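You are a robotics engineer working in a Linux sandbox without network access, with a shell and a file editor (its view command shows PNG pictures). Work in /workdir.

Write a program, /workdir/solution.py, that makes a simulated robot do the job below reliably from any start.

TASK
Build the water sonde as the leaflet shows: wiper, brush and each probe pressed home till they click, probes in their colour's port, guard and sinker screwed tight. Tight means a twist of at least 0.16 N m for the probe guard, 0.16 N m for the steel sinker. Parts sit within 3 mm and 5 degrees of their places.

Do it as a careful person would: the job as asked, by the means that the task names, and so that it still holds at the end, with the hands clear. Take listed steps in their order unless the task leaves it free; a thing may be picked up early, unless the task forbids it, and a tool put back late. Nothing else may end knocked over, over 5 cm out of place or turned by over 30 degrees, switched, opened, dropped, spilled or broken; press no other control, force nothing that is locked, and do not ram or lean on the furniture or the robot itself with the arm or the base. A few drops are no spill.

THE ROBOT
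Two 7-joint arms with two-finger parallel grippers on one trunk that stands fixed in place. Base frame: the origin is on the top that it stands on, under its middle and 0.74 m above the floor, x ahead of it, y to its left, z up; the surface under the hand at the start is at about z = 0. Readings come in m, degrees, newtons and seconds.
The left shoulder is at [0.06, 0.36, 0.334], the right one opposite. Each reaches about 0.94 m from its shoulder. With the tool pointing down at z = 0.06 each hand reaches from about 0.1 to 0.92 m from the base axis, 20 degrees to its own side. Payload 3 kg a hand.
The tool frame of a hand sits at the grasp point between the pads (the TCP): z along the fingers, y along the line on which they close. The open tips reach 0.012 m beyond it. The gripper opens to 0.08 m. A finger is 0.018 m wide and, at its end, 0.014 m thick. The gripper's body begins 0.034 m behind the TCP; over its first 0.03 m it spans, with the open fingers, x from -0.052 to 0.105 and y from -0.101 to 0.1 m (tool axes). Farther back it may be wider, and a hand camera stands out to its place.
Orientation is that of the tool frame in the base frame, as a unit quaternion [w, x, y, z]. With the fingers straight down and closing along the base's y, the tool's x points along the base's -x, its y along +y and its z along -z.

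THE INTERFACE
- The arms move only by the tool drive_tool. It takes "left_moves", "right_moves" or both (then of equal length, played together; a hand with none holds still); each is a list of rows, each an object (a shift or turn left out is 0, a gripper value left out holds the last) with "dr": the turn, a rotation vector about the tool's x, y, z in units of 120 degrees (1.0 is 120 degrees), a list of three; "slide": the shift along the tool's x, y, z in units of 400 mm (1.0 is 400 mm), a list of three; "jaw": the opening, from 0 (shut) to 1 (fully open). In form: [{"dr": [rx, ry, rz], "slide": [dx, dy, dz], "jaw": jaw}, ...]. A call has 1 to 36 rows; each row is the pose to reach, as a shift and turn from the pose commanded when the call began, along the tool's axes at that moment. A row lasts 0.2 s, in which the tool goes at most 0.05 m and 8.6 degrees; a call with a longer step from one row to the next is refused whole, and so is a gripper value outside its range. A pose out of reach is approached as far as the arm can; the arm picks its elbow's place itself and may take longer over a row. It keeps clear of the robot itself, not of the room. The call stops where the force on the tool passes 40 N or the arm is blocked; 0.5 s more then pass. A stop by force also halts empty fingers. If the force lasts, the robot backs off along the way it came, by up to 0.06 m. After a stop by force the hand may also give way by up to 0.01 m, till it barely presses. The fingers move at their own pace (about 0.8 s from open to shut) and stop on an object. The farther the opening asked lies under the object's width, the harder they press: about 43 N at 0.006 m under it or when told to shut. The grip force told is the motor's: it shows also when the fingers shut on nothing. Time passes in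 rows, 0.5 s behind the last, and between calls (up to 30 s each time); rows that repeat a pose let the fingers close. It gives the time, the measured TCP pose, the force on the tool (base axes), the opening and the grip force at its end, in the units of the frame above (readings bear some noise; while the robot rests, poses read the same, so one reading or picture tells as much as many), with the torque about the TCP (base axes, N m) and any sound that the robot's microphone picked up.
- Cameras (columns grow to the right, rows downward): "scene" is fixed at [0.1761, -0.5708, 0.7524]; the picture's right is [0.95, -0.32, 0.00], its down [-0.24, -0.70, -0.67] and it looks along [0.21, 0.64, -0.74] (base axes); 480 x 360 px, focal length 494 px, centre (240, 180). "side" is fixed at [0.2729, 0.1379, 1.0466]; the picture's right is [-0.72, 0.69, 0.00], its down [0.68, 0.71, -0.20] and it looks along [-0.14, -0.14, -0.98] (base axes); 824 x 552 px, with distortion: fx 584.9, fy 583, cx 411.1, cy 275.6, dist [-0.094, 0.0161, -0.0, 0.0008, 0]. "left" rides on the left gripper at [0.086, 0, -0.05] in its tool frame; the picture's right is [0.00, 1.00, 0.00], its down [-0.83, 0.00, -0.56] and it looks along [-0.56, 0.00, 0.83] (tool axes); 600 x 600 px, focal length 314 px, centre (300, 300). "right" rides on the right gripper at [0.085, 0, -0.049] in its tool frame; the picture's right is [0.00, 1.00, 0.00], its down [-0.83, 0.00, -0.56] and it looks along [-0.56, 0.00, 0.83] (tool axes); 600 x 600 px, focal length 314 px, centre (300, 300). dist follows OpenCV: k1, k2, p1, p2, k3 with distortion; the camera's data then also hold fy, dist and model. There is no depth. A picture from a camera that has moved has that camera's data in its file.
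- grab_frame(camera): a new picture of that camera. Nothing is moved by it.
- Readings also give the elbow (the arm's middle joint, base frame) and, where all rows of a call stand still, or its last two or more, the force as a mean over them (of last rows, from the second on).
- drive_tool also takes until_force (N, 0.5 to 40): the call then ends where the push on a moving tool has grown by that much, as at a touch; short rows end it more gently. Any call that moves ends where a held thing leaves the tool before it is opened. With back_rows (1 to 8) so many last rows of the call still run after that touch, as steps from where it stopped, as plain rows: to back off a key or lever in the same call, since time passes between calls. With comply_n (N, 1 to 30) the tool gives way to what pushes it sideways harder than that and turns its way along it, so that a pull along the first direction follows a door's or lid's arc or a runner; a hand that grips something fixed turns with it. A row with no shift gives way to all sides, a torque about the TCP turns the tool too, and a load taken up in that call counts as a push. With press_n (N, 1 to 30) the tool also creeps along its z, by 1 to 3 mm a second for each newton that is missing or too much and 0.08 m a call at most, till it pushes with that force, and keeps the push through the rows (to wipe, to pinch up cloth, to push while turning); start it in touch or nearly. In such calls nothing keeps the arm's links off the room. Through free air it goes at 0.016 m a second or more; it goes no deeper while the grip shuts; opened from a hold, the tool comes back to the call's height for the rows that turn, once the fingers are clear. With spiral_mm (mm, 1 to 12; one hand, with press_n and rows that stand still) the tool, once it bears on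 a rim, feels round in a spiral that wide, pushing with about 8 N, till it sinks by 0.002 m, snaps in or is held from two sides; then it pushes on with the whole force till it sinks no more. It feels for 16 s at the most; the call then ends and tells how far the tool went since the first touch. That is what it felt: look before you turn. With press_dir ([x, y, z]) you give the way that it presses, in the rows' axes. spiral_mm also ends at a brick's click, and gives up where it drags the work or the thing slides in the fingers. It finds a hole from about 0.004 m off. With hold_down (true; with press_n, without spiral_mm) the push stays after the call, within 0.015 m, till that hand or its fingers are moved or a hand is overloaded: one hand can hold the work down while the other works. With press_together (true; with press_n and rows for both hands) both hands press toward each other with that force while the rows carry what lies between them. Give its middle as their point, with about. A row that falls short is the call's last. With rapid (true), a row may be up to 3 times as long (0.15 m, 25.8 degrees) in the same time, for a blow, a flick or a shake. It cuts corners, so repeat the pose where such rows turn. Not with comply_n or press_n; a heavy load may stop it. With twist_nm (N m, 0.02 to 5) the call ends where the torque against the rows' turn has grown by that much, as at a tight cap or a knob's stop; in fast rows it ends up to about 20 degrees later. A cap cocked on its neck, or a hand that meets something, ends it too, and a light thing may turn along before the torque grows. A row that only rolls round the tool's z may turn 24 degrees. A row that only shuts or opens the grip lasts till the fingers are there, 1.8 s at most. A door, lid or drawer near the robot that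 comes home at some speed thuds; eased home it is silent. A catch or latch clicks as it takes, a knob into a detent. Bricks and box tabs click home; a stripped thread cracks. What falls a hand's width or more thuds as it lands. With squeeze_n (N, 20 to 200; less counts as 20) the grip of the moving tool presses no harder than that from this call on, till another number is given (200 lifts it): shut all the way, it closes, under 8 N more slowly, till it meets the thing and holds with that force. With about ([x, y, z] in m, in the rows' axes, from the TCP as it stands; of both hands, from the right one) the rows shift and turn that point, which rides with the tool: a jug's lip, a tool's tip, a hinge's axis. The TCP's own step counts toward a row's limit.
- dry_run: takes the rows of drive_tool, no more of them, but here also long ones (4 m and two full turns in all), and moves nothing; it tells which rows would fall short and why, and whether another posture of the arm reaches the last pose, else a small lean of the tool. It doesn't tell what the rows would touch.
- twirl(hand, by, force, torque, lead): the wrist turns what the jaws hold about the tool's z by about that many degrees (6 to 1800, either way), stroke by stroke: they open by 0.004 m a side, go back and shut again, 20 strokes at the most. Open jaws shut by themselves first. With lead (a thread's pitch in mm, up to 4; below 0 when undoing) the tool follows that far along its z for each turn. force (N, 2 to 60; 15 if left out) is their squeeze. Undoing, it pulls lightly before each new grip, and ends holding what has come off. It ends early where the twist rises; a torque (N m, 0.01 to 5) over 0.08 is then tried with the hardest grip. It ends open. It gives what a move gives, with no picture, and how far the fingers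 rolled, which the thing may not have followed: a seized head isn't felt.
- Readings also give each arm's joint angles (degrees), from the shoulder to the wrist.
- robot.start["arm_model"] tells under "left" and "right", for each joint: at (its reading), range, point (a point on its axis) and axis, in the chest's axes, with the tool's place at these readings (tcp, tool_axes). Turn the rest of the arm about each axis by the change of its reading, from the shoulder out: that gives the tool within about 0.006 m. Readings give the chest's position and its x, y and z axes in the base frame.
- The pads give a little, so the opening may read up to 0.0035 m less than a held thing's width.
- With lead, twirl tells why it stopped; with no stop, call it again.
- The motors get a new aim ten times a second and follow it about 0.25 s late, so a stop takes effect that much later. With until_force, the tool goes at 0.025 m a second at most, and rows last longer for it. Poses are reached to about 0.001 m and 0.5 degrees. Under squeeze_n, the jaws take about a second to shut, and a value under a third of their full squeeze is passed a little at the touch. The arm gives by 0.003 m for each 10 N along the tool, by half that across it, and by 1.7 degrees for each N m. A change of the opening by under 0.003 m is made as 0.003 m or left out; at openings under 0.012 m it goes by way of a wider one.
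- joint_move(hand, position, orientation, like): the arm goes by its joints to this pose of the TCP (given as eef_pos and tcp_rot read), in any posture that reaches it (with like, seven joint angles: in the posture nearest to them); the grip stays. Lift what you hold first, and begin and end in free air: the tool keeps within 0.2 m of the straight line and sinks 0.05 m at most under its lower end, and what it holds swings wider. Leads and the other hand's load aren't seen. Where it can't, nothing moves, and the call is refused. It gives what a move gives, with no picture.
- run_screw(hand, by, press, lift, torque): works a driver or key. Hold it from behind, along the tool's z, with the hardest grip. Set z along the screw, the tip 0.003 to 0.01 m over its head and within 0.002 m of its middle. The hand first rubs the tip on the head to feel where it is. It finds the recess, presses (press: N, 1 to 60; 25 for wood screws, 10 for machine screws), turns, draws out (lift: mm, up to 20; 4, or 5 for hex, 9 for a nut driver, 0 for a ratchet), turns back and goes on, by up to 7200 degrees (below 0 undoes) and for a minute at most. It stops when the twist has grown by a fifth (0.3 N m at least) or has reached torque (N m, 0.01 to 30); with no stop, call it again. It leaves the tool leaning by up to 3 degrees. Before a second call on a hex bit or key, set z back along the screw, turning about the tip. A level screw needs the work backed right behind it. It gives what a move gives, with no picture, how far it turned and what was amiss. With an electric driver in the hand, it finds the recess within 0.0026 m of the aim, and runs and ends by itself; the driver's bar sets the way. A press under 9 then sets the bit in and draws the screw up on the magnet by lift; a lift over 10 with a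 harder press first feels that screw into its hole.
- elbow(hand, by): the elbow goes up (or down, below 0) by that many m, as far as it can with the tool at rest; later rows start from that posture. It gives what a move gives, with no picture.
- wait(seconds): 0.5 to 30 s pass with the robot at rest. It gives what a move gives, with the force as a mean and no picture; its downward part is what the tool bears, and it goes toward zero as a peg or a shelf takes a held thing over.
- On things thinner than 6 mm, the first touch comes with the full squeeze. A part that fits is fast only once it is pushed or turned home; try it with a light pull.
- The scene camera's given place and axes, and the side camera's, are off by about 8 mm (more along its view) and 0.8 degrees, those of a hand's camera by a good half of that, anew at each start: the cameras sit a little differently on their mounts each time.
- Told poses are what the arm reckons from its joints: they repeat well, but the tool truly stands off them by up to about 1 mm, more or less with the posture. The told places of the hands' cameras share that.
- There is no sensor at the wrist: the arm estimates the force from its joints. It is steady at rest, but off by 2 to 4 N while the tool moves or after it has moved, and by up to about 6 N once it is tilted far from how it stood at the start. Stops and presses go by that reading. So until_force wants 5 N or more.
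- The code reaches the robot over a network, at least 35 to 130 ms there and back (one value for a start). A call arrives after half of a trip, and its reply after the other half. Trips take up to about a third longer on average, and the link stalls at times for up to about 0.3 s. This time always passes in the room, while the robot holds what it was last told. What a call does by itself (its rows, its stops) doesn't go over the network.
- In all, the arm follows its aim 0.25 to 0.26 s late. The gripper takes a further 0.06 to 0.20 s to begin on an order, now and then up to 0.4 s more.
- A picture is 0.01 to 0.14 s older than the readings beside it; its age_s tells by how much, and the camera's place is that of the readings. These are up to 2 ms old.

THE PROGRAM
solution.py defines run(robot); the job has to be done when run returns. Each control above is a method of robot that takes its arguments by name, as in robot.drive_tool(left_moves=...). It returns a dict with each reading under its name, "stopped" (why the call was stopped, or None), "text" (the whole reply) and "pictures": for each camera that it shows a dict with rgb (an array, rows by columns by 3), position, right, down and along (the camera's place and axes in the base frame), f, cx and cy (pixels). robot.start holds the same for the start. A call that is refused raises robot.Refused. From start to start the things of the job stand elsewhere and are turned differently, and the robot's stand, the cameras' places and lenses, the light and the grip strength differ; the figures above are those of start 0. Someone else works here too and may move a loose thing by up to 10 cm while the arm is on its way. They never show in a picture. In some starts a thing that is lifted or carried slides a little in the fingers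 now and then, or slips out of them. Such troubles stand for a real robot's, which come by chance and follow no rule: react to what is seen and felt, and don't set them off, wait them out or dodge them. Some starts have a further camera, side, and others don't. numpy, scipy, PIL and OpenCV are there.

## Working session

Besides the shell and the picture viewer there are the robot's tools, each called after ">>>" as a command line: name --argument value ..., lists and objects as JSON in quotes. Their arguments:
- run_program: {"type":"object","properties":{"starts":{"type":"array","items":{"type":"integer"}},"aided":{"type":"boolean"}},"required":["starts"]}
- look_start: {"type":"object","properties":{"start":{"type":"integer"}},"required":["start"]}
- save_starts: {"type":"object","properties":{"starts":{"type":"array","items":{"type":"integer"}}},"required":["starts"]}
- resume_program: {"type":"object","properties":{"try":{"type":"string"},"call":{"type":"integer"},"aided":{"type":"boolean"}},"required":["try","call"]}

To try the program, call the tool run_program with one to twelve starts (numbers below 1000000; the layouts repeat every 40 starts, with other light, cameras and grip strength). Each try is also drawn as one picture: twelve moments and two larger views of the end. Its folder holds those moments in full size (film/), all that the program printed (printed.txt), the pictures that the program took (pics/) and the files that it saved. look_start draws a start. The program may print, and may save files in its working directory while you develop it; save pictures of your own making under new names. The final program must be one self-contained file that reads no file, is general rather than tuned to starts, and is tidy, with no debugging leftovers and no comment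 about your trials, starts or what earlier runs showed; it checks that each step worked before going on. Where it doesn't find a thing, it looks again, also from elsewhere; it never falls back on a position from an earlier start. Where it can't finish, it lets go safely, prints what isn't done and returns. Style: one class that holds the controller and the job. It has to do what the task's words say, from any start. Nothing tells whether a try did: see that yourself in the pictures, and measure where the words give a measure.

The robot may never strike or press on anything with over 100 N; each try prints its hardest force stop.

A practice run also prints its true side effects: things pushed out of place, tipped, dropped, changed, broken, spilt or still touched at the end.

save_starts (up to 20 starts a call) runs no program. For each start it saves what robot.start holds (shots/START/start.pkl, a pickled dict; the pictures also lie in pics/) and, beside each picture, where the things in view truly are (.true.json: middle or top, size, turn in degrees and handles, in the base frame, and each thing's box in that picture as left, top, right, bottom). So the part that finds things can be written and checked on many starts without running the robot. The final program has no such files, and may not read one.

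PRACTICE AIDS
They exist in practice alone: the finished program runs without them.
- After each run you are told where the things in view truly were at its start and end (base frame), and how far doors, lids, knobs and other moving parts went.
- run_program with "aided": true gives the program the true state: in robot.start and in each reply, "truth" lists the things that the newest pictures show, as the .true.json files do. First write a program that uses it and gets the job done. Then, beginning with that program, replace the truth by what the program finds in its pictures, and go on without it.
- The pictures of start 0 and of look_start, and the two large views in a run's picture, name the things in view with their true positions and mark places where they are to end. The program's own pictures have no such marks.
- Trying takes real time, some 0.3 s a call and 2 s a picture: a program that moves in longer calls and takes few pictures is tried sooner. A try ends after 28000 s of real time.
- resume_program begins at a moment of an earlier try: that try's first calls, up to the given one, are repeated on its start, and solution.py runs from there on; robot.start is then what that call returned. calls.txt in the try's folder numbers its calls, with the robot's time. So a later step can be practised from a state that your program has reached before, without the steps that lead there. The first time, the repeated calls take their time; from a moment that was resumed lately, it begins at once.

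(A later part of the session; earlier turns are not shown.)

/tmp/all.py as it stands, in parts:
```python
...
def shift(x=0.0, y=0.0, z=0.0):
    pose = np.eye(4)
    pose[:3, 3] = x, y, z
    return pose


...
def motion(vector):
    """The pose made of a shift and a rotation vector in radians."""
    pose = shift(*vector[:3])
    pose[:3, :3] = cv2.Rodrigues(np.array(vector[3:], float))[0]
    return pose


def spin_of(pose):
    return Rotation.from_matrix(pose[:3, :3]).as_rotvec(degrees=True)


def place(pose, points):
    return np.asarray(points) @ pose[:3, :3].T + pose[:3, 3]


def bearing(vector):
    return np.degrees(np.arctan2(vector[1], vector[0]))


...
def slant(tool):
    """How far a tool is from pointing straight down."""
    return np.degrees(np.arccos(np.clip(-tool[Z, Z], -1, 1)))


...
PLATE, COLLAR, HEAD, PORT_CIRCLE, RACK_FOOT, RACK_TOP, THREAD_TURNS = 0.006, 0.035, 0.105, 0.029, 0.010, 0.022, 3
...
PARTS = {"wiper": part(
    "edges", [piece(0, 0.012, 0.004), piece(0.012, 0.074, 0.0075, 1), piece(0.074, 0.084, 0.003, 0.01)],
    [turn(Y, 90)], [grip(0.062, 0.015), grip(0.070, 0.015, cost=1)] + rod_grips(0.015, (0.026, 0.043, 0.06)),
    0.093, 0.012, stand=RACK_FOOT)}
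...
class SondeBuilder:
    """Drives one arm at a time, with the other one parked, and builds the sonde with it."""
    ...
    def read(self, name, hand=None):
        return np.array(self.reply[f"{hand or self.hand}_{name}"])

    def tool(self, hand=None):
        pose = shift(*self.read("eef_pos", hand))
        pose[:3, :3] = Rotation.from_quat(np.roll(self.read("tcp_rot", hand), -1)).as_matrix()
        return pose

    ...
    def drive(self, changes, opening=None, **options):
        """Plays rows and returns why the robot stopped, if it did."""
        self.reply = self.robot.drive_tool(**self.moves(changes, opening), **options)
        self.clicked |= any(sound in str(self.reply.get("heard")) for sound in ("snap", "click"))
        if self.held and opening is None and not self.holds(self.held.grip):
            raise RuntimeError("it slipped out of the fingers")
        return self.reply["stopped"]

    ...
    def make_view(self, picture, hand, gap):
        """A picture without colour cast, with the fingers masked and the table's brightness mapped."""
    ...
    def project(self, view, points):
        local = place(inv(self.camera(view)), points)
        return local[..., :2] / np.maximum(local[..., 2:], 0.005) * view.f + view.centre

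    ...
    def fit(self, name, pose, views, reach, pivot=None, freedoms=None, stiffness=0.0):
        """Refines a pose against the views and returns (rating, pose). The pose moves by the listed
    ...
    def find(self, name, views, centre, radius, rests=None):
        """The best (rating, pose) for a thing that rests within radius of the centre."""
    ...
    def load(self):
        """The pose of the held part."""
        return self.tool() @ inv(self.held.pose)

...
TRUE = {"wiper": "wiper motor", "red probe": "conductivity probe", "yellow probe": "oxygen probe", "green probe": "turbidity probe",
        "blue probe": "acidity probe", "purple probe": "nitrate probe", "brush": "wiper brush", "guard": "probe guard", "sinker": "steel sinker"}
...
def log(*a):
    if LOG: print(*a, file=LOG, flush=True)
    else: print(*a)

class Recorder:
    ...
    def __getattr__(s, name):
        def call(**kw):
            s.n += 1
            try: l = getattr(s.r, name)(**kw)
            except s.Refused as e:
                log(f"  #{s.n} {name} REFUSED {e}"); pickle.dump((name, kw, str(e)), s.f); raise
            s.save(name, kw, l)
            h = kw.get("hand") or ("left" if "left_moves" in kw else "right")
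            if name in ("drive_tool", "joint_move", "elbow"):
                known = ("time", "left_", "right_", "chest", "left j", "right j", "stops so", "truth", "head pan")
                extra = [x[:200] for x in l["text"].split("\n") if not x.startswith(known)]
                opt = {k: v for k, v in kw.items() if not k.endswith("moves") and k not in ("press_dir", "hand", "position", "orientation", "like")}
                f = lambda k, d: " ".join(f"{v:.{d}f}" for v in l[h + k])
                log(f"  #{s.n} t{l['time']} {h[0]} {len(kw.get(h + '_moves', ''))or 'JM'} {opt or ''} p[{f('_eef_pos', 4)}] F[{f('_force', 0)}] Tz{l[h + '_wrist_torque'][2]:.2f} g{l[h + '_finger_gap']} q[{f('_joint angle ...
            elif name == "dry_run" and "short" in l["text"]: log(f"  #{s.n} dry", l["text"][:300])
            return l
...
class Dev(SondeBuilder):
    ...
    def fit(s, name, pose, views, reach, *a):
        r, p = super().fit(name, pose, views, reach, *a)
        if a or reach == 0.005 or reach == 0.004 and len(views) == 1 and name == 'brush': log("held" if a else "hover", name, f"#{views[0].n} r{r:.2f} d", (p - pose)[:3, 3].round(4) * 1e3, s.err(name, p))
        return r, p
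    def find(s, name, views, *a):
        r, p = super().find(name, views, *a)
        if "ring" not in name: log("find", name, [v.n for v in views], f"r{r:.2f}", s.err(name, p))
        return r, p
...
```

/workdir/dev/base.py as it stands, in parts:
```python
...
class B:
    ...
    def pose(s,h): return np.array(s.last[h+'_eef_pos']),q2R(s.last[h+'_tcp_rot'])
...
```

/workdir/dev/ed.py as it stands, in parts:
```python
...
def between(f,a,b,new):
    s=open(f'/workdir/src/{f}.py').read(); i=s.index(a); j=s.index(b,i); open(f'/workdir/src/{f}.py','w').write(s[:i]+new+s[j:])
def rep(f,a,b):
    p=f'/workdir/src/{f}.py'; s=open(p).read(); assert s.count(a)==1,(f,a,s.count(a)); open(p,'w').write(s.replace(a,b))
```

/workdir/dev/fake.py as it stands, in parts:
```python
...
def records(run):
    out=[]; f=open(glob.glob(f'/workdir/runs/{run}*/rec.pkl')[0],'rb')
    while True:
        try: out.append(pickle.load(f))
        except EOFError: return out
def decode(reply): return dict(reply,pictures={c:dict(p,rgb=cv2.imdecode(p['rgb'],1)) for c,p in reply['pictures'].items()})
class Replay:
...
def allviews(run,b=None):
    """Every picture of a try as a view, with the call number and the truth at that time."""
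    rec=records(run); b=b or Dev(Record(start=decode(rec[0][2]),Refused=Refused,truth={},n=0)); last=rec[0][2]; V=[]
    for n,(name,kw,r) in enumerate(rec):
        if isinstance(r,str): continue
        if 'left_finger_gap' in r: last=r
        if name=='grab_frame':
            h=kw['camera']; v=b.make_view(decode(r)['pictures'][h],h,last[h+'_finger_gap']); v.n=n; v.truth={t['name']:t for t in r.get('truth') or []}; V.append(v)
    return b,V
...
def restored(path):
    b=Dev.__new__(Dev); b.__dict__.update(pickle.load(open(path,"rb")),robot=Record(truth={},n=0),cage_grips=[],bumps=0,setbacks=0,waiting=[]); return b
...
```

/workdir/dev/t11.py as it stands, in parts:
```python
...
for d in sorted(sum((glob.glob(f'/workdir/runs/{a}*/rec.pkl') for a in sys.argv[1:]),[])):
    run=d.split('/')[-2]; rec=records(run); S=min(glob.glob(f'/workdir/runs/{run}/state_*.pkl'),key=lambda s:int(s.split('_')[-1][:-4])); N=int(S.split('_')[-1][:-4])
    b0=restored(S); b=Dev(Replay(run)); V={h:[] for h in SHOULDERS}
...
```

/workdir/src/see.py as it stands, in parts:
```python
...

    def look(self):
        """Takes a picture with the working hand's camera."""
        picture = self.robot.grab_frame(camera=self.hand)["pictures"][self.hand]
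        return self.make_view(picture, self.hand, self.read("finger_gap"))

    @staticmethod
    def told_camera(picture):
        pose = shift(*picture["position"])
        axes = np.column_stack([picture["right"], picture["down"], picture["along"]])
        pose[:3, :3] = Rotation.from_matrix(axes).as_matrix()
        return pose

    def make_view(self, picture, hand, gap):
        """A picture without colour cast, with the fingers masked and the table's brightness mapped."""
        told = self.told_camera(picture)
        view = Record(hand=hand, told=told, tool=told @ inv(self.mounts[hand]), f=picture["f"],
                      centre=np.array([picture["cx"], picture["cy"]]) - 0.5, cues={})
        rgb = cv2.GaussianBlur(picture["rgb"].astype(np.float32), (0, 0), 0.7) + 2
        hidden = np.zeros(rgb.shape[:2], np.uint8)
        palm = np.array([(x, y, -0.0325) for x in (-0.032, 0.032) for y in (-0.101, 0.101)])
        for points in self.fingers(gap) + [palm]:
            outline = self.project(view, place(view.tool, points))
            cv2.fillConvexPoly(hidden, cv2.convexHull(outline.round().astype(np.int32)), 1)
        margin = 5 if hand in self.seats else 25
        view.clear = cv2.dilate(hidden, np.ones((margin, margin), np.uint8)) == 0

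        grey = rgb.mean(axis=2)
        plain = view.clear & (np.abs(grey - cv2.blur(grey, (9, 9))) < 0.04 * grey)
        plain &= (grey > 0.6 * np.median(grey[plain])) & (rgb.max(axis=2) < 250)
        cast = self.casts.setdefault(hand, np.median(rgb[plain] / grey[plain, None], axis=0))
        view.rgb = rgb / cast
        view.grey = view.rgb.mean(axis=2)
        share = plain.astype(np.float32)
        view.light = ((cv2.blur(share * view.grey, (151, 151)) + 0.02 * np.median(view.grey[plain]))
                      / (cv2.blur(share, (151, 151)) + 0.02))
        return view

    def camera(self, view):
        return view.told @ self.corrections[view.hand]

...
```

```bash
cd /workdir; cat > dev/kk.py <<'E'
from fake import *
import fake,os
out=[]
for d in sorted(glob.glob('/workdir/runs/054_start*')+glob.glob('/workdir/runs/053_start*')):
    run=os.path.basename(d); st=sorted(glob.glob(d+'/state_*.pkl'),key=lambda p:int(p.split('_')[-1][:-4]))[0]; N=int(st.split('_')[-1][:-4])
    b=restored(st); rec=records(run); S=[]
    for n,(name,kw,r) in enumerate(rec[:N+1]):
        if name!='grab_frame': continue
        h=kw['camera']
        if h not in b.seats: continue
        b.reply=[x[2] for x in rec[:n] if x[0] in('drive_tool','start')][-1]; T=b.tool(h)
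        if T[2,3]>0.3: continue
        v=b.make_view(decode(r)['pictures'][h],h,0.08); b.things={'sonde':b.seats[h]}
        for c,port in b.ports.items():
            ring=place(b.seats[h]@port,(0,0,HEAD)); rating,pose=SondeBuilder.find(b,f'{c} ring',[v],ring,0.01)
            if rating>.5: S.append((h,n,c,b.project(v,pose[:3,3]),v.told,T,b.mounts[h],v.f,v.centre,np.array(b.reply[h+'_joint angles'])))
    out.append((run,S,b.ports,b.seats,b.corrections)); print(run,len(S),flush=True)
pickle.dump(out,open('/tmp/kk.pkl','wb'))
E
timeout 560 /tmp/py /workdir/dev/kk.py | tr '\n' ' '; cat > /tmp/a6.py <<'E'
from fake import *
D=pickle.load(open('/tmp/kk.pkl','rb')); R={}
for run,S,ports,seats,cor in D:
    for h in seats:
        s=[x for x in S if x[0]==h]
        if len(s)<20: continue
        for k in (-1,-.5,0,.5,1,1.5,2):
            cams=[]
            for _,n,c,px,told,T,M,f,ce,q in s:
                d=inv(T)@told@inv(M); cams.append(T@motion(k*np.r_[d[:3,3],np.radians(spin_of(d))])@M)
            def err(v):
                C=motion(v[:6]); P=motion([*v[6:8],0,0,0,v[8]]); e=[]
                for cam,x in zip(cams,s):
                    l=place(inv(cam@C),place(P@ports[x[2]],(0,0,HEAD))); e.append(l[:2]/l[2]*x[7]+x[8]-x[3])
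                return np.r_[np.ravel(e),v[:3]/.012,v[3:6]/.025]
            r=least_squares(err,np.r_[np.zeros(6),seats[h][:2,3],np.radians(bearing(seats[h][:2,0]))],x_scale=.001,loss='soft_l1')
            true=(0.24 if r.x[6]<.26 else .29, round(r.x[7]*20)/20)
            R.setdefault(k,[]).append((np.sqrt(np.mean(r.fun[:-6]**2)),norm(r.x[6:8]-true)*1e3))
for k,v in R.items(): print(k,len(v),'px rms median',np.median(np.array(v)[:,0]).round(3),'sonde err mm mean',np.mean(np.array(v)[:,1]).round(2))
E
/tmp/py /tmp/a6.py
```

```text
053_start275 50 053_start276 50 053_start278 50 053_start279 50 053_start282 50 053_start284 50 053_start286 25 053_start287 50 053_start292 50 053_start294 25 053_start295 50 053_start309 50 054_start320 50 054_start321 50 054_start323 50 054_start325 50 054_start326 50 054_start328 50 054_start329 25 054_start330 50 054_start331 50 054_start333 50 054_start336 50 054_start337 50 -1 45 px rms median 0.314 sonde err mm mean 0.97
-0.5 45 px rms median 0.251 sonde err mm mean 0.58
0 45 px rms median 0.182 sonde err mm mean 0.35
0.5 45 px rms median 0.146 sonde err mm mean 0.54
1 45 px rms median 0.178 sonde err mm mean 0.93
1.5 45 px rms median 0.248 sonde err mm mean 1.36
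2 45 px rms median 0.324 sonde err mm mean 1.8
```

```bash
cd /workdir; cat > /tmp/e4.py <<'E'
from ed import *
between('see','''    def look(self):''','''        rgb = cv2.GaussianBlur(picture["rgb"]''','''    def look(self):
        """Takes a picture with the working hand's camera."""
        picture = self.robot.grab_frame(camera=self.hand)["pictures"][self.hand]
        return self.make_view(picture, self.hand, self.tool(), self.read("finger_gap"))

    @staticmethod
    def told_camera(picture):
        pose = shift(*picture["position"])
        axes = np.column_stack([picture["right"], picture["down"], picture["along"]])
        pose[:3, :3] = Rotation.from_matrix(axes).as_matrix()
        return pose

    def make_view(self, picture, hand, tool, gap):
        """A picture without colour cast, with the fingers masked and the table's brightness mapped."""
        view = Record(hand=hand, tool=tool, f=picture["f"], centre=np.array([picture["cx"], picture["cy"]]) - 0.5,
                      cues={})
''')
rep('see','''        return view.told @ self.corrections[view.hand]''','''        """The camera's pose is reckoned from the tool's, so that the arm's own errors cancel when it reaches."""
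        return view.tool @ self.mounts[view.hand] @ self.corrections[view.hand]''')
E
cat dev/ed.py; /tmp/py /tmp/e4.py; sed -n 1,26p src/see.py
```

```text
def sub(f,a,b):
    s=open(f'/workdir/src/{f}.py').read(); assert s.count(a)==1,(f,s.count(a),a); open(f'/workdir/src/{f}.py','w').write(s.replace(a,b))
def between(f,a,b,new):
    s=open(f'/workdir/src/{f}.py').read(); i=s.index(a); j=s.index(b,i); open(f'/workdir/src/{f}.py','w').write(s[:i]+new+s[j:])
def rep(f,a,b):
    p=f'/workdir/src/{f}.py'; s=open(p).read(); assert s.count(a)==1,(f,a,s.count(a)); open(p,'w').write(s.replace(a,b))

    # ---------------------------------------------------------------- seeing

    def look(self):
        """Takes a picture with the working hand's camera."""
        picture = self.robot.grab_frame(camera=self.hand)["pictures"][self.hand]
        return self.make_view(picture, self.hand, self.tool(), self.read("finger_gap"))

    @staticmethod
    def told_camera(picture):
        pose = shift(*picture["position"])
        axes = np.column_stack([picture["right"], picture["down"], picture["along"]])
        pose[:3, :3] = Rotation.from_matrix(axes).as_matrix()
        return pose

    def make_view(self, picture, hand, tool, gap):
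        """A picture without colour cast, with the fingers masked and the table's brightness mapped."""
        view = Record(hand=hand, tool=tool, f=picture["f"], centre=np.array([picture["cx"], picture["cy"]]) - 0.5,
                      cues={})
        rgb = cv2.GaussianBlur(picture["rgb"].astype(np.float32), (0, 0), 0.7) + 2
        hidden = np.zeros(rgb.shape[:2], np.uint8)
        palm = np.array([(x, y, -0.0325) for x in (-0.032, 0.032) for y in (-0.101, 0.101)])
        for points in self.fingers(gap) + [palm]:
            outline = self.project(view, place(view.tool, points))
            cv2.fillConvexPoly(hidden, cv2.convexHull(outline.round().astype(np.int32)), 1)
        margin = 5 if hand in self.seats else 25
```

```bash
cd /workdir; python - <<'E'
p='/workdir/dev/fake.py'; s=open(p).read()
s=s.replace("h=kw['camera']; v=b.make_view(decode(r)['pictures'][h],h,last[h+'_finger_gap'])","h=kw['camera']; b.reply=last; v=b.make_view(decode(r)['pictures'][h],h,b.tool(h),last[h+'_finger_gap'])")
open(p,'w').write(s)
E
cat > /tmp/a7.py <<'E'
from fake import *
import re
D=pickle.load(open('/tmp/kk.pkl','rb')); E={}
for run,S,ports,seats,cor in D[8:]:
    d='/workdir/runs/'+run; st=sorted(glob.glob(d+'/state_*.pkl'),key=lambda p:int(p.split('_')[-1][:-4]))[0]; b=restored(st); rec=records(run); C={}
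    for h in seats:
        s=[x for x in S if x[0]==h]
        for k in (0,1):
            cams=[x[4] if k else x[5]@x[6] for x in s]
            def err(v):
                Cc=motion(v[:6]); P=motion([*v[6:8],0,0,0,v[8]]); e=[]
                for cam,x in zip(cams,s):
                    l=place(inv(cam@Cc),place(P@ports[x[2]],(0,0,HEAD))); e.append(l[:2]/l[2]*x[7]+x[8]-x[3])
                return np.r_[np.ravel(e),v[:3]/.012,v[3:6]/.025]
            C[h,k]=motion(least_squares(err,np.r_[np.zeros(6),seats[h][:2,3],np.radians(bearing(seats[h][:2,0]))],x_scale=.001,loss='soft_l1').x[:6])
    for m in re.finditer(r'hover (\w+(?: probe)?) #(\d+) .* tilt 0\n',open(d+'/log.txt').read()):
        name,n=m[1],int(m[2]); r=rec[n][2]; h=rec[n][1]['camera']; t=[t for t in r['truth'] if t['name']==TRUE[name]]
        if not t or name=='brush': continue
        b.reply=[x[2] for x in rec[:n] if x[0] in('drive_tool','start')][-1]; pic=decode(r)['pictures'][h]
        pose=shift(*t[0]['centre'][:2])@PARTS[name].rests[0]; things=b.things; b.things={}
        for k in (0,1):
            b.corrections[h]=C[h,k]; v=b.make_view(pic,h,b.told_camera(pic)@inv(b.mounts[h]) if k else b.tool(h),b.read('finger_gap',h))
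            _,p=SondeBuilder.fit(b,name,shift(.001,-.001)@pose,[v],.005); e=(p-pose)[:3,3]@b.tool(h)[:3,:3]*1e3
            E.setdefault((name.split()[-1],k),[]).append(e[:2])
        b.things=things
for key in sorted(E):
    e=np.array(E[key]); print(key,len(e),'mean (tool x,y)',e.mean(0).round(2),'rms',np.sqrt((e**2).mean(0)).round(2),'max',np.abs(e).max(0).round(1))
E
timeout 570 /tmp/py /tmp/a7.py
```

```text
('guard', 0) 23 mean (tool x,y) [ 0.17 -0.03] rms [0.55 0.47] max [1.2 1.1]
('guard', 1) 23 mean (tool x,y) [-0.    0.21] rms [0.69 0.86] max [1.8 1.9]
('probe', 0) 90 mean (tool x,y) [-1.87  0.04] rms [8.88 0.67] max [67.6  4. ]
('probe', 1) 90 mean (tool x,y) [-0.7  -0.18] rms [1.18 0.71] max [5.3 2.1]
('sinker', 0) 31 mean (tool x,y) [ 0.18 -0.01] rms [0.77 0.74] max [2.4 3.1]
('sinker', 1) 31 mean (tool x,y) [ 0.37 -0.  ] rms [0.9 1. ] max [2.1 3.3]
('wiper', 0) 18 mean (tool x,y) [-0.48  0.12] rms [1.32 0.44] max [3.8 1.2]
('wiper', 1) 18 mean (tool x,y) [-0.31  0.23] rms [0.85 0.63] max [1.7 1.2]
```

```bash
cd /workdir; sed -i "s/if x\[0\] in('drive_tool','start')\]\[-1\]; pic/if not isinstance(x[2],str) and 'left_eef_pos' in x[2]][-1]; pic/" /tmp/a7.py; python - <<'E'
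s=open('/tmp/a7.py').read()
s=s.replace("        b.things=things\n","""        b.things=things
        e0,e1=E[name.split()[-1],0][-1],E[name.split()[-1],1][-1]
        if max(norm(e0),norm(e1))>2.2: print(run,name,n,e0.round(1),e1.round(1),[x[0][:5] for x in rec[n-3:n]],'d',((inv(b.tool(h))@b.told_camera(pic)@inv(b.mounts[h]))[:3,3]*1e3).round(1),'age',pic['age_s'],'rows',[len(x[1].get(h+'_moves',[])) for x in rec[n-2:n]],'slant',slant(b.tool(h)).round())
""")
s+="\n    print('   median abs',np.median(np.abs(e),0).round(2))\n"
open('/tmp/a7.py','w').write(s)
E
timeout 570 /tmp/py /tmp/a7.py
```

```text
054_start329 wiper 47 [-3.5 -0. ] [-1.7  0.4] ['joint', 'dry_r', 'drive'] d [ 0.7  0.5 -0. ] age 0.022 rows [26, 11] slant 35.0
054_start329 wiper 50 [-3.8  0.1] [-1.4  0.5] ['grab_', 'dry_r', 'drive'] d [0.6 0.6 0.1] age 0.02 rows [26, 3] slant 35.0
054_start329 red probe 82 [-67.6   4. ] [-5.3  0.3] ['drive', 'dry_r', 'drive'] d [0.8 0.8 0.6] age 0.026 rows [26, 11] slant 45.0
054_start329 red probe 85 [-49.8   1.5] [-3.3  0.4] ['grab_', 'dry_r', 'drive'] d [ 0.6  0.3 -0.1] age 0.047 rows [26, 3] slant 45.0
054_start329 red probe 88 [-3.7  0.2] [-5.2  0.4] ['grab_', 'dry_r', 'drive'] d [ 0.9  0.4 -0.3] age 0.031 rows [26, 3] slant 45.0
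054_start330 green probe 111 [-2.4 -0.6] [-2.3 -0. ] ['dry_r', 'drive', 'drive'] d [-0.9 -0.1  0.4] age 0.014 rows [22, 6] slant 12.0
054_start336 sinker 292 [ 2.1 -3.1] [ 2.1 -3.3] ['grab_', 'dry_r', 'drive'] d [-1.3 -0.3 -0.3] age 0.11 rows [26, 11] slant 0.0
054_start336 sinker 302 [ 2.4 -1.3] [ 1.5 -1.6] ['grab_', 'dry_r', 'drive'] d [-1.5 -0.1 -0.1] age 0.127 rows [26, 13] slant 0.0
('guard', 0) 23 mean (tool x,y) [ 0.17 -0.03] rms [0.55 0.47] max [1.2 1.1]
   median abs [0.37 0.37]
('guard', 1) 23 mean (tool x,y) [-0.    0.21] rms [0.69 0.86] max [1.8 1.9]
   median abs [0.33 0.61]
('probe', 0) 90 mean (tool x,y) [-1.87  0.04] rms [8.88 0.67] max [67.6  4. ]
   median abs [0.58 0.34]
('probe', 1) 90 mean (tool x,y) [-0.7  -0.18] rms [1.18 0.71] max [5.3 2.1]
   median abs [0.62 0.46]
('sinker', 0) 31 mean (tool x,y) [ 0.18 -0.01] rms [0.77 0.74] max [2.4 3.1]
   median abs [0.41 0.37]
('sinker', 1) 31 mean (tool x,y) [ 0.37 -0.  ] rms [0.9 1. ] max [2.1 3.3]
   median abs [0.75 0.66]
('wiper', 0) 18 mean (tool x,y) [-0.48  0.12] rms [1.32 0.44] max [3.8 1.2]
   median abs [0.38 0.23]
('wiper', 1) 18 mean (tool x,y) [-0.31  0.23] rms [0.85 0.63] max [1.7 1.2]
   median abs [0.61 0.58]
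```

```bash
cd /workdir; python - <<'E'
s=open('/tmp/a7.py').read()
i=s.index("    for m in re.finditer")
s=s[:i]+r'''    seen=set()
    for m in re.finditer(r'hover (\w+(?: probe)?) #(\d+) r\S+ d \[([^\]]*)\] err\[([^\]]*)\] .* tilt 0\n',open(d+'/log.txt').read()):
        name,n=m[1],int(m[2]); r=rec[n][2]; h=rec[n][1]['camera']; t=[t for t in r['truth'] if t['name']==TRUE[name]]
        b.reply=[x[2] for x in rec[:n] if not isinstance(x[2],str) and 'left_eef_pos' in x[2]][-1]; pic=decode(r)['pictures'][h]
        if not t or name=='brush' or b.read('finger_gap',h)>.07: continue
        prior=(np.array(m[4].split(),float)-np.array(m[3].split(),float))[:2]*1e-3
        pose=shift(*t[0]['centre'][:2])@PARTS[name].rests[0]; things=b.things; b.things={}
        b.corrections[h]=C[h,0]; v=b.make_view(pic,h,b.tool(h),b.read('finger_gap',h))
        E.setdefault((name.split()[-1],-1),[]).append((np.r_[prior,0]@b.tool(h)[:3,:3]*1e3)[:2])
        for k in (0,2000,6000,20000):
            _,p=SondeBuilder.fit(b,name,shift(*prior)@pose,[v],.005,stiffness=k); e=(p-pose)[:3,3]@b.tool(h)[:3,:3]*1e3
            E.setdefault((name.split()[-1],k),[]).append(e[:2])
        b.things=things
for key in sorted(E):
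    e=np.array(E[key]); print(key,len(e),'mean',e.mean(0).round(2),'rms',np.sqrt((e**2).mean(0)).round(2),'max',np.abs(e).max(0).round(1),'median',np.median(np.abs(e),0).round(2))
'''
s=s.replace("D[8:]","D[4:]")
open('/tmp/a8.py','w').write(s)
E
timeout 575 /tmp/py /tmp/a8.py
```

```text
('guard', -1) 23 mean [-0.32  0.3 ] rms [0.6  0.89] max [1.3 1.8] median [0.47 0.78]
('guard', 0) 23 mean [ 0.18 -0.01] rms [0.59 0.48] max [1.1 1. ] median [0.47 0.29]
('guard', 2000) 23 mean [0.15 0.  ] rms [0.56 0.47] max [1.1 1. ] median [0.4 0.3]
('guard', 6000) 23 mean [0.1  0.02] rms [0.5  0.47] max [1.1 1. ] median [0.43 0.31]
('guard', 20000) 23 mean [0.02 0.09] rms [0.37 0.49] max [0.8 1. ] median [0.27 0.48]
('probe', -1) 110 mean [ 0.01 -0.06] rms [1.   1.06] max [4.2 3.7] median [0.57 0.68]
('probe', 0) 110 mean [-0.75 -0.02] rms [1.28 0.46] max [7.6 1.5] median [0.59 0.31]
('probe', 2000) 110 mean [-0.63 -0.02] rms [0.89 0.46] max [4.5 1.5] median [0.55 0.28]
('probe', 6000) 110 mean [-0.5  -0.01] rms [0.76 0.47] max [4.2 1.5] median [0.44 0.34]
('probe', 20000) 110 mean [-0.33 -0.01] rms [0.75 0.52] max [4.2 1.8] median [0.45 0.35]
('sinker', -1) 27 mean [ 0.35 -3.35] rms [ 1.4  17.88] max [ 6.2 92.8] median [0.69 0.78]
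('sinker', 0) 27 mean [ 0.6  -3.25] rms [ 2.58 17.32] max [12.9 90. ] median [0.43 0.33]
('sinker', 2000) 27 mean [ 0.42 -3.34] rms [ 1.74 17.81] max [ 8.3 92.5] median [0.4  0.32]
('sinker', 6000) 27 mean [ 0.33 -3.33] rms [ 1.32 17.71] max [ 6. 92.] median [0.33 0.37]
('sinker', 20000) 27 mean [ 0.3  -3.45] rms [ 1.36 17.83] max [ 6.6 92.6] median [0.29 0.31]
('wiper', -1) 22 mean [-0.41  0.06] rms [1.28 0.76] max [3.4 2.2] median [0.49 0.53]
('wiper', 0) 22 mean [-0.53  0.08] rms [1.26 0.43] max [3.8 1.2] median [0.38 0.26]
('wiper', 2000) 22 mean [-0.52  0.08] rms [1.23 0.42] max [3.8 1.2] median [0.39 0.24]
('wiper', 6000) 22 mean [-0.39  0.09] rms [1.02 0.42] max [3.8 1.2] median [0.41 0.22]
('wiper', 20000) 22 mean [-0.48  0.09] rms [1.13 0.41] max [3.8 1.2] median [0.39 0.22]
```

```bash
cd /workdir && ls && wc -l src/*.py && cat mk.sh && cat dev/harness.py && ls runs | tail -20
```

```text
dev
mk.sh
mont.py
pics
rs.sh
runs
shots
solution.py
src
start0
tab.py
  232 src/head.py
  687 src/job.py
  262 src/move.py
  350 src/see.py
 1531 total
#!/bin/bash
# mk.sh [dev [extra python line]]
cd /workdir
cat src/head.py src/move.py src/see.py src/job.py > solution.py
if [ "$1" = dev ]; then cat dev/harness.py >> solution.py; echo "$2" >> solution.py; fi
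python -c "import solution" && wc -l solution.py; rm -rf __pycache__


# ======================================================================= development harness
import pickle, time, traceback
np.set_printoptions(precision=4, suppress=True, linewidth=220)
TRUE = {"wiper": "wiper motor", "red probe": "conductivity probe", "yellow probe": "oxygen probe", "green probe": "turbidity probe",
        "blue probe": "acidity probe", "purple probe": "nitrate probe", "brush": "wiper brush", "guard": "probe guard", "sinker": "steel sinker"}
LOG = None
def log(*a):
    if LOG: print(*a, file=LOG, flush=True)
    else: print(*a)

class Recorder:
    def __init__(s, robot):
        s.r, s.start, s.Refused, s.n, s.truth = robot, robot.start, robot.Refused, 0, {}
        s.f = open("rec.pkl", "wb"); s.save("start", {}, robot.start)
    def save(s, name, kw, reply):
        reply = dict(reply)
        for t in reply.get("truth") or []: s.truth[t["name"]] = t
        reply["pictures"] = {c: dict(p, rgb=cv2.imencode(".png", p["rgb"])[1]) for c, p in (reply.get("pictures") or {}).items() if c in SHOULDERS}
        pickle.dump((name, kw, reply), s.f); s.f.flush()
    def __getattr__(s, name):
        def call(**kw):
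            s.n += 1
            try: l = getattr(s.r, name)(**kw)
            except s.Refused as e:
                log(f"  #{s.n} {name} REFUSED {e}"); pickle.dump((name, kw, str(e)), s.f); raise
            s.save(name, kw, l)
            h = kw.get("hand") or ("left" if "left_moves" in kw else "right")
            if name in ("drive_tool", "joint_move", "elbow"):
                known = ("time", "left_", "right_", "chest", "left j", "right j", "stops so", "truth", "head pan")
                extra = [x[:200] for x in l["text"].split("\n") if not x.startswith(known)]
                opt = {k: v for k, v in kw.items() if not k.endswith("moves") and k not in ("press_dir", "hand", "position", "orientation", "like")}
                f = lambda k, d: " ".join(f"{v:.{d}f}" for v in l[h + k])
                log(f"  #{s.n} t{l['time']} {h[0]} {len(kw.get(h + '_moves', ''))or 'JM'} {opt or ''} p[{f('_eef_pos', 4)}] F[{f('_force', 0)}] Tz{l[h + '_wrist_torque'][2]:.2f} g{l[h + '_finger_gap']} q[{f('_joint angles', 0)}]", *extra)
            elif name == "dry_run" and "short" in l["text"]: log(f"  #{s.n} dry", l["text"][:300])
            return l
        return call

class Dev(SondeBuilder):
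    def err(s, name, pose):
        t = s.robot.truth.get(TRUE.get(name))
        if not t or pose is None: return ""
        e = (place(pose, (0, 0, PARTS[name].pieces[-1].top / 2)) - t["centre"]) * 1e3
        return f"err[{e[0]:.1f} {e[1]:.1f} {e[2]:.1f}] yaw {bearing(pose[:2, X] if pose[Z, Z] > .9 else pose[:2, Z]):.1f} true {t['yaw']} tilt {t['tilt']}"
    def look(s):
        v = super().look(); v.n = s.robot.n; return v
    def note(s, name, pose):
        super().note(name, pose); log("note", name, pose[:3, 3], s.err(name, pose))
    def fit(s, name, pose, views, reach, *a):
        r, p = super().fit(name, pose, views, reach, *a)
        if a or reach == 0.005 or reach == 0.004 and len(views) == 1 and name == 'brush': log("held" if a else "hover", name, f"#{views[0].n} r{r:.2f} d", (p - pose)[:3, 3].round(4) * 1e3, s.err(name, p))
        return r, p
    def find(s, name, views, *a):
        r, p = super().find(name, views, *a)
        if "ring" not in name: log("find", name, [v.n for v in views], f"r{r:.2f}", s.err(name, p))
        return r, p
    def calibrate(s, rings):
        super().calibrate(rings); c = s.corrections[s.hand]; p = s.things["sonde"]
        log("calib", s.hand, c[:3, 3].round(4) * 1e3, spin_of(c).round(2), "sonde", p[:2, 3], round(bearing(p[:2, X]), 2), {k: round(bearing(v[:2, 3])) for k, v in s.ports.items()})
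    def plan(s, name, goals=None):
        t = time.time(); p = super().plan(name, goals)
        log("plan", name, len(goals or ""), p and f"{p.hand} tilt {p.grasp.tilt} w {p.grasp.grip.width} skew {p.grasp.grip.skew} cost {p.cost:.1f}", f"{time.time() - t:.1f}s"); return p
    def recover(s):
        log("RECOVER"); super().recover()
    def build_in(s, name):
        if name in s.built: return
        log("=====", name, "after call", s.robot.n); pickle.dump(s.state(), open(f"state_{s.robot.n}.pkl", "wb")); super().build_in(name)
    def state(s):
        return {k: v for k, v in s.__dict__.items() if k not in ("robot", "reply", "troubles")}
    def survey(s):
        if STATE: return
        super().survey()
        if ONLY_SURVEY: print("lost", s.lost); raise RuntimeError("survey only")

ONLY_SURVEY, STATE, SCRIPT, DEBUG = False, None, None, False
def run(robot):
    global LOG
    LOG = open("log.txt", "w")
    if STATE:
        import base64
        q = np.r_[robot.start["left_joint angles"], robot.start["right_joint angles"]]; state = min(STATE, key=lambda s: norm(q - s[0]))[1]
        b = Dev.__new__(Dev); b.__dict__.update(pickle.loads(base64.b64decode(state)), robot=Recorder(robot), reply=robot.start, troubles=(RuntimeError, ValueError, cv2.error, robot.Refused))
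        b.__dict__.setdefault("failures", []); b.bumps = b.setbacks = 0; b.cage_grips = []; b.refused = []; b.__dict__.setdefault("waiting", []); b.__dict__.setdefault("rests", {n: [m.rests[DELIVERED.get(n, 0)]] for n, m in PARTS.items()})
    else: b = Dev(Recorder(robot))
    try: SCRIPT(b) if SCRIPT else b.work()
    except Exception: print(traceback.format_exc()[-900:])
    print("time", b.reply["time"])
054_start337
055_start326
056_start340
056_start341
056_start342
056_start343
056_start344
056_start345
056_start346
056_start347
056_start348
056_start349
056_start350
056_start351
057_start340
057_start343
057_start344
057_start348
058_start343
059_start340
```

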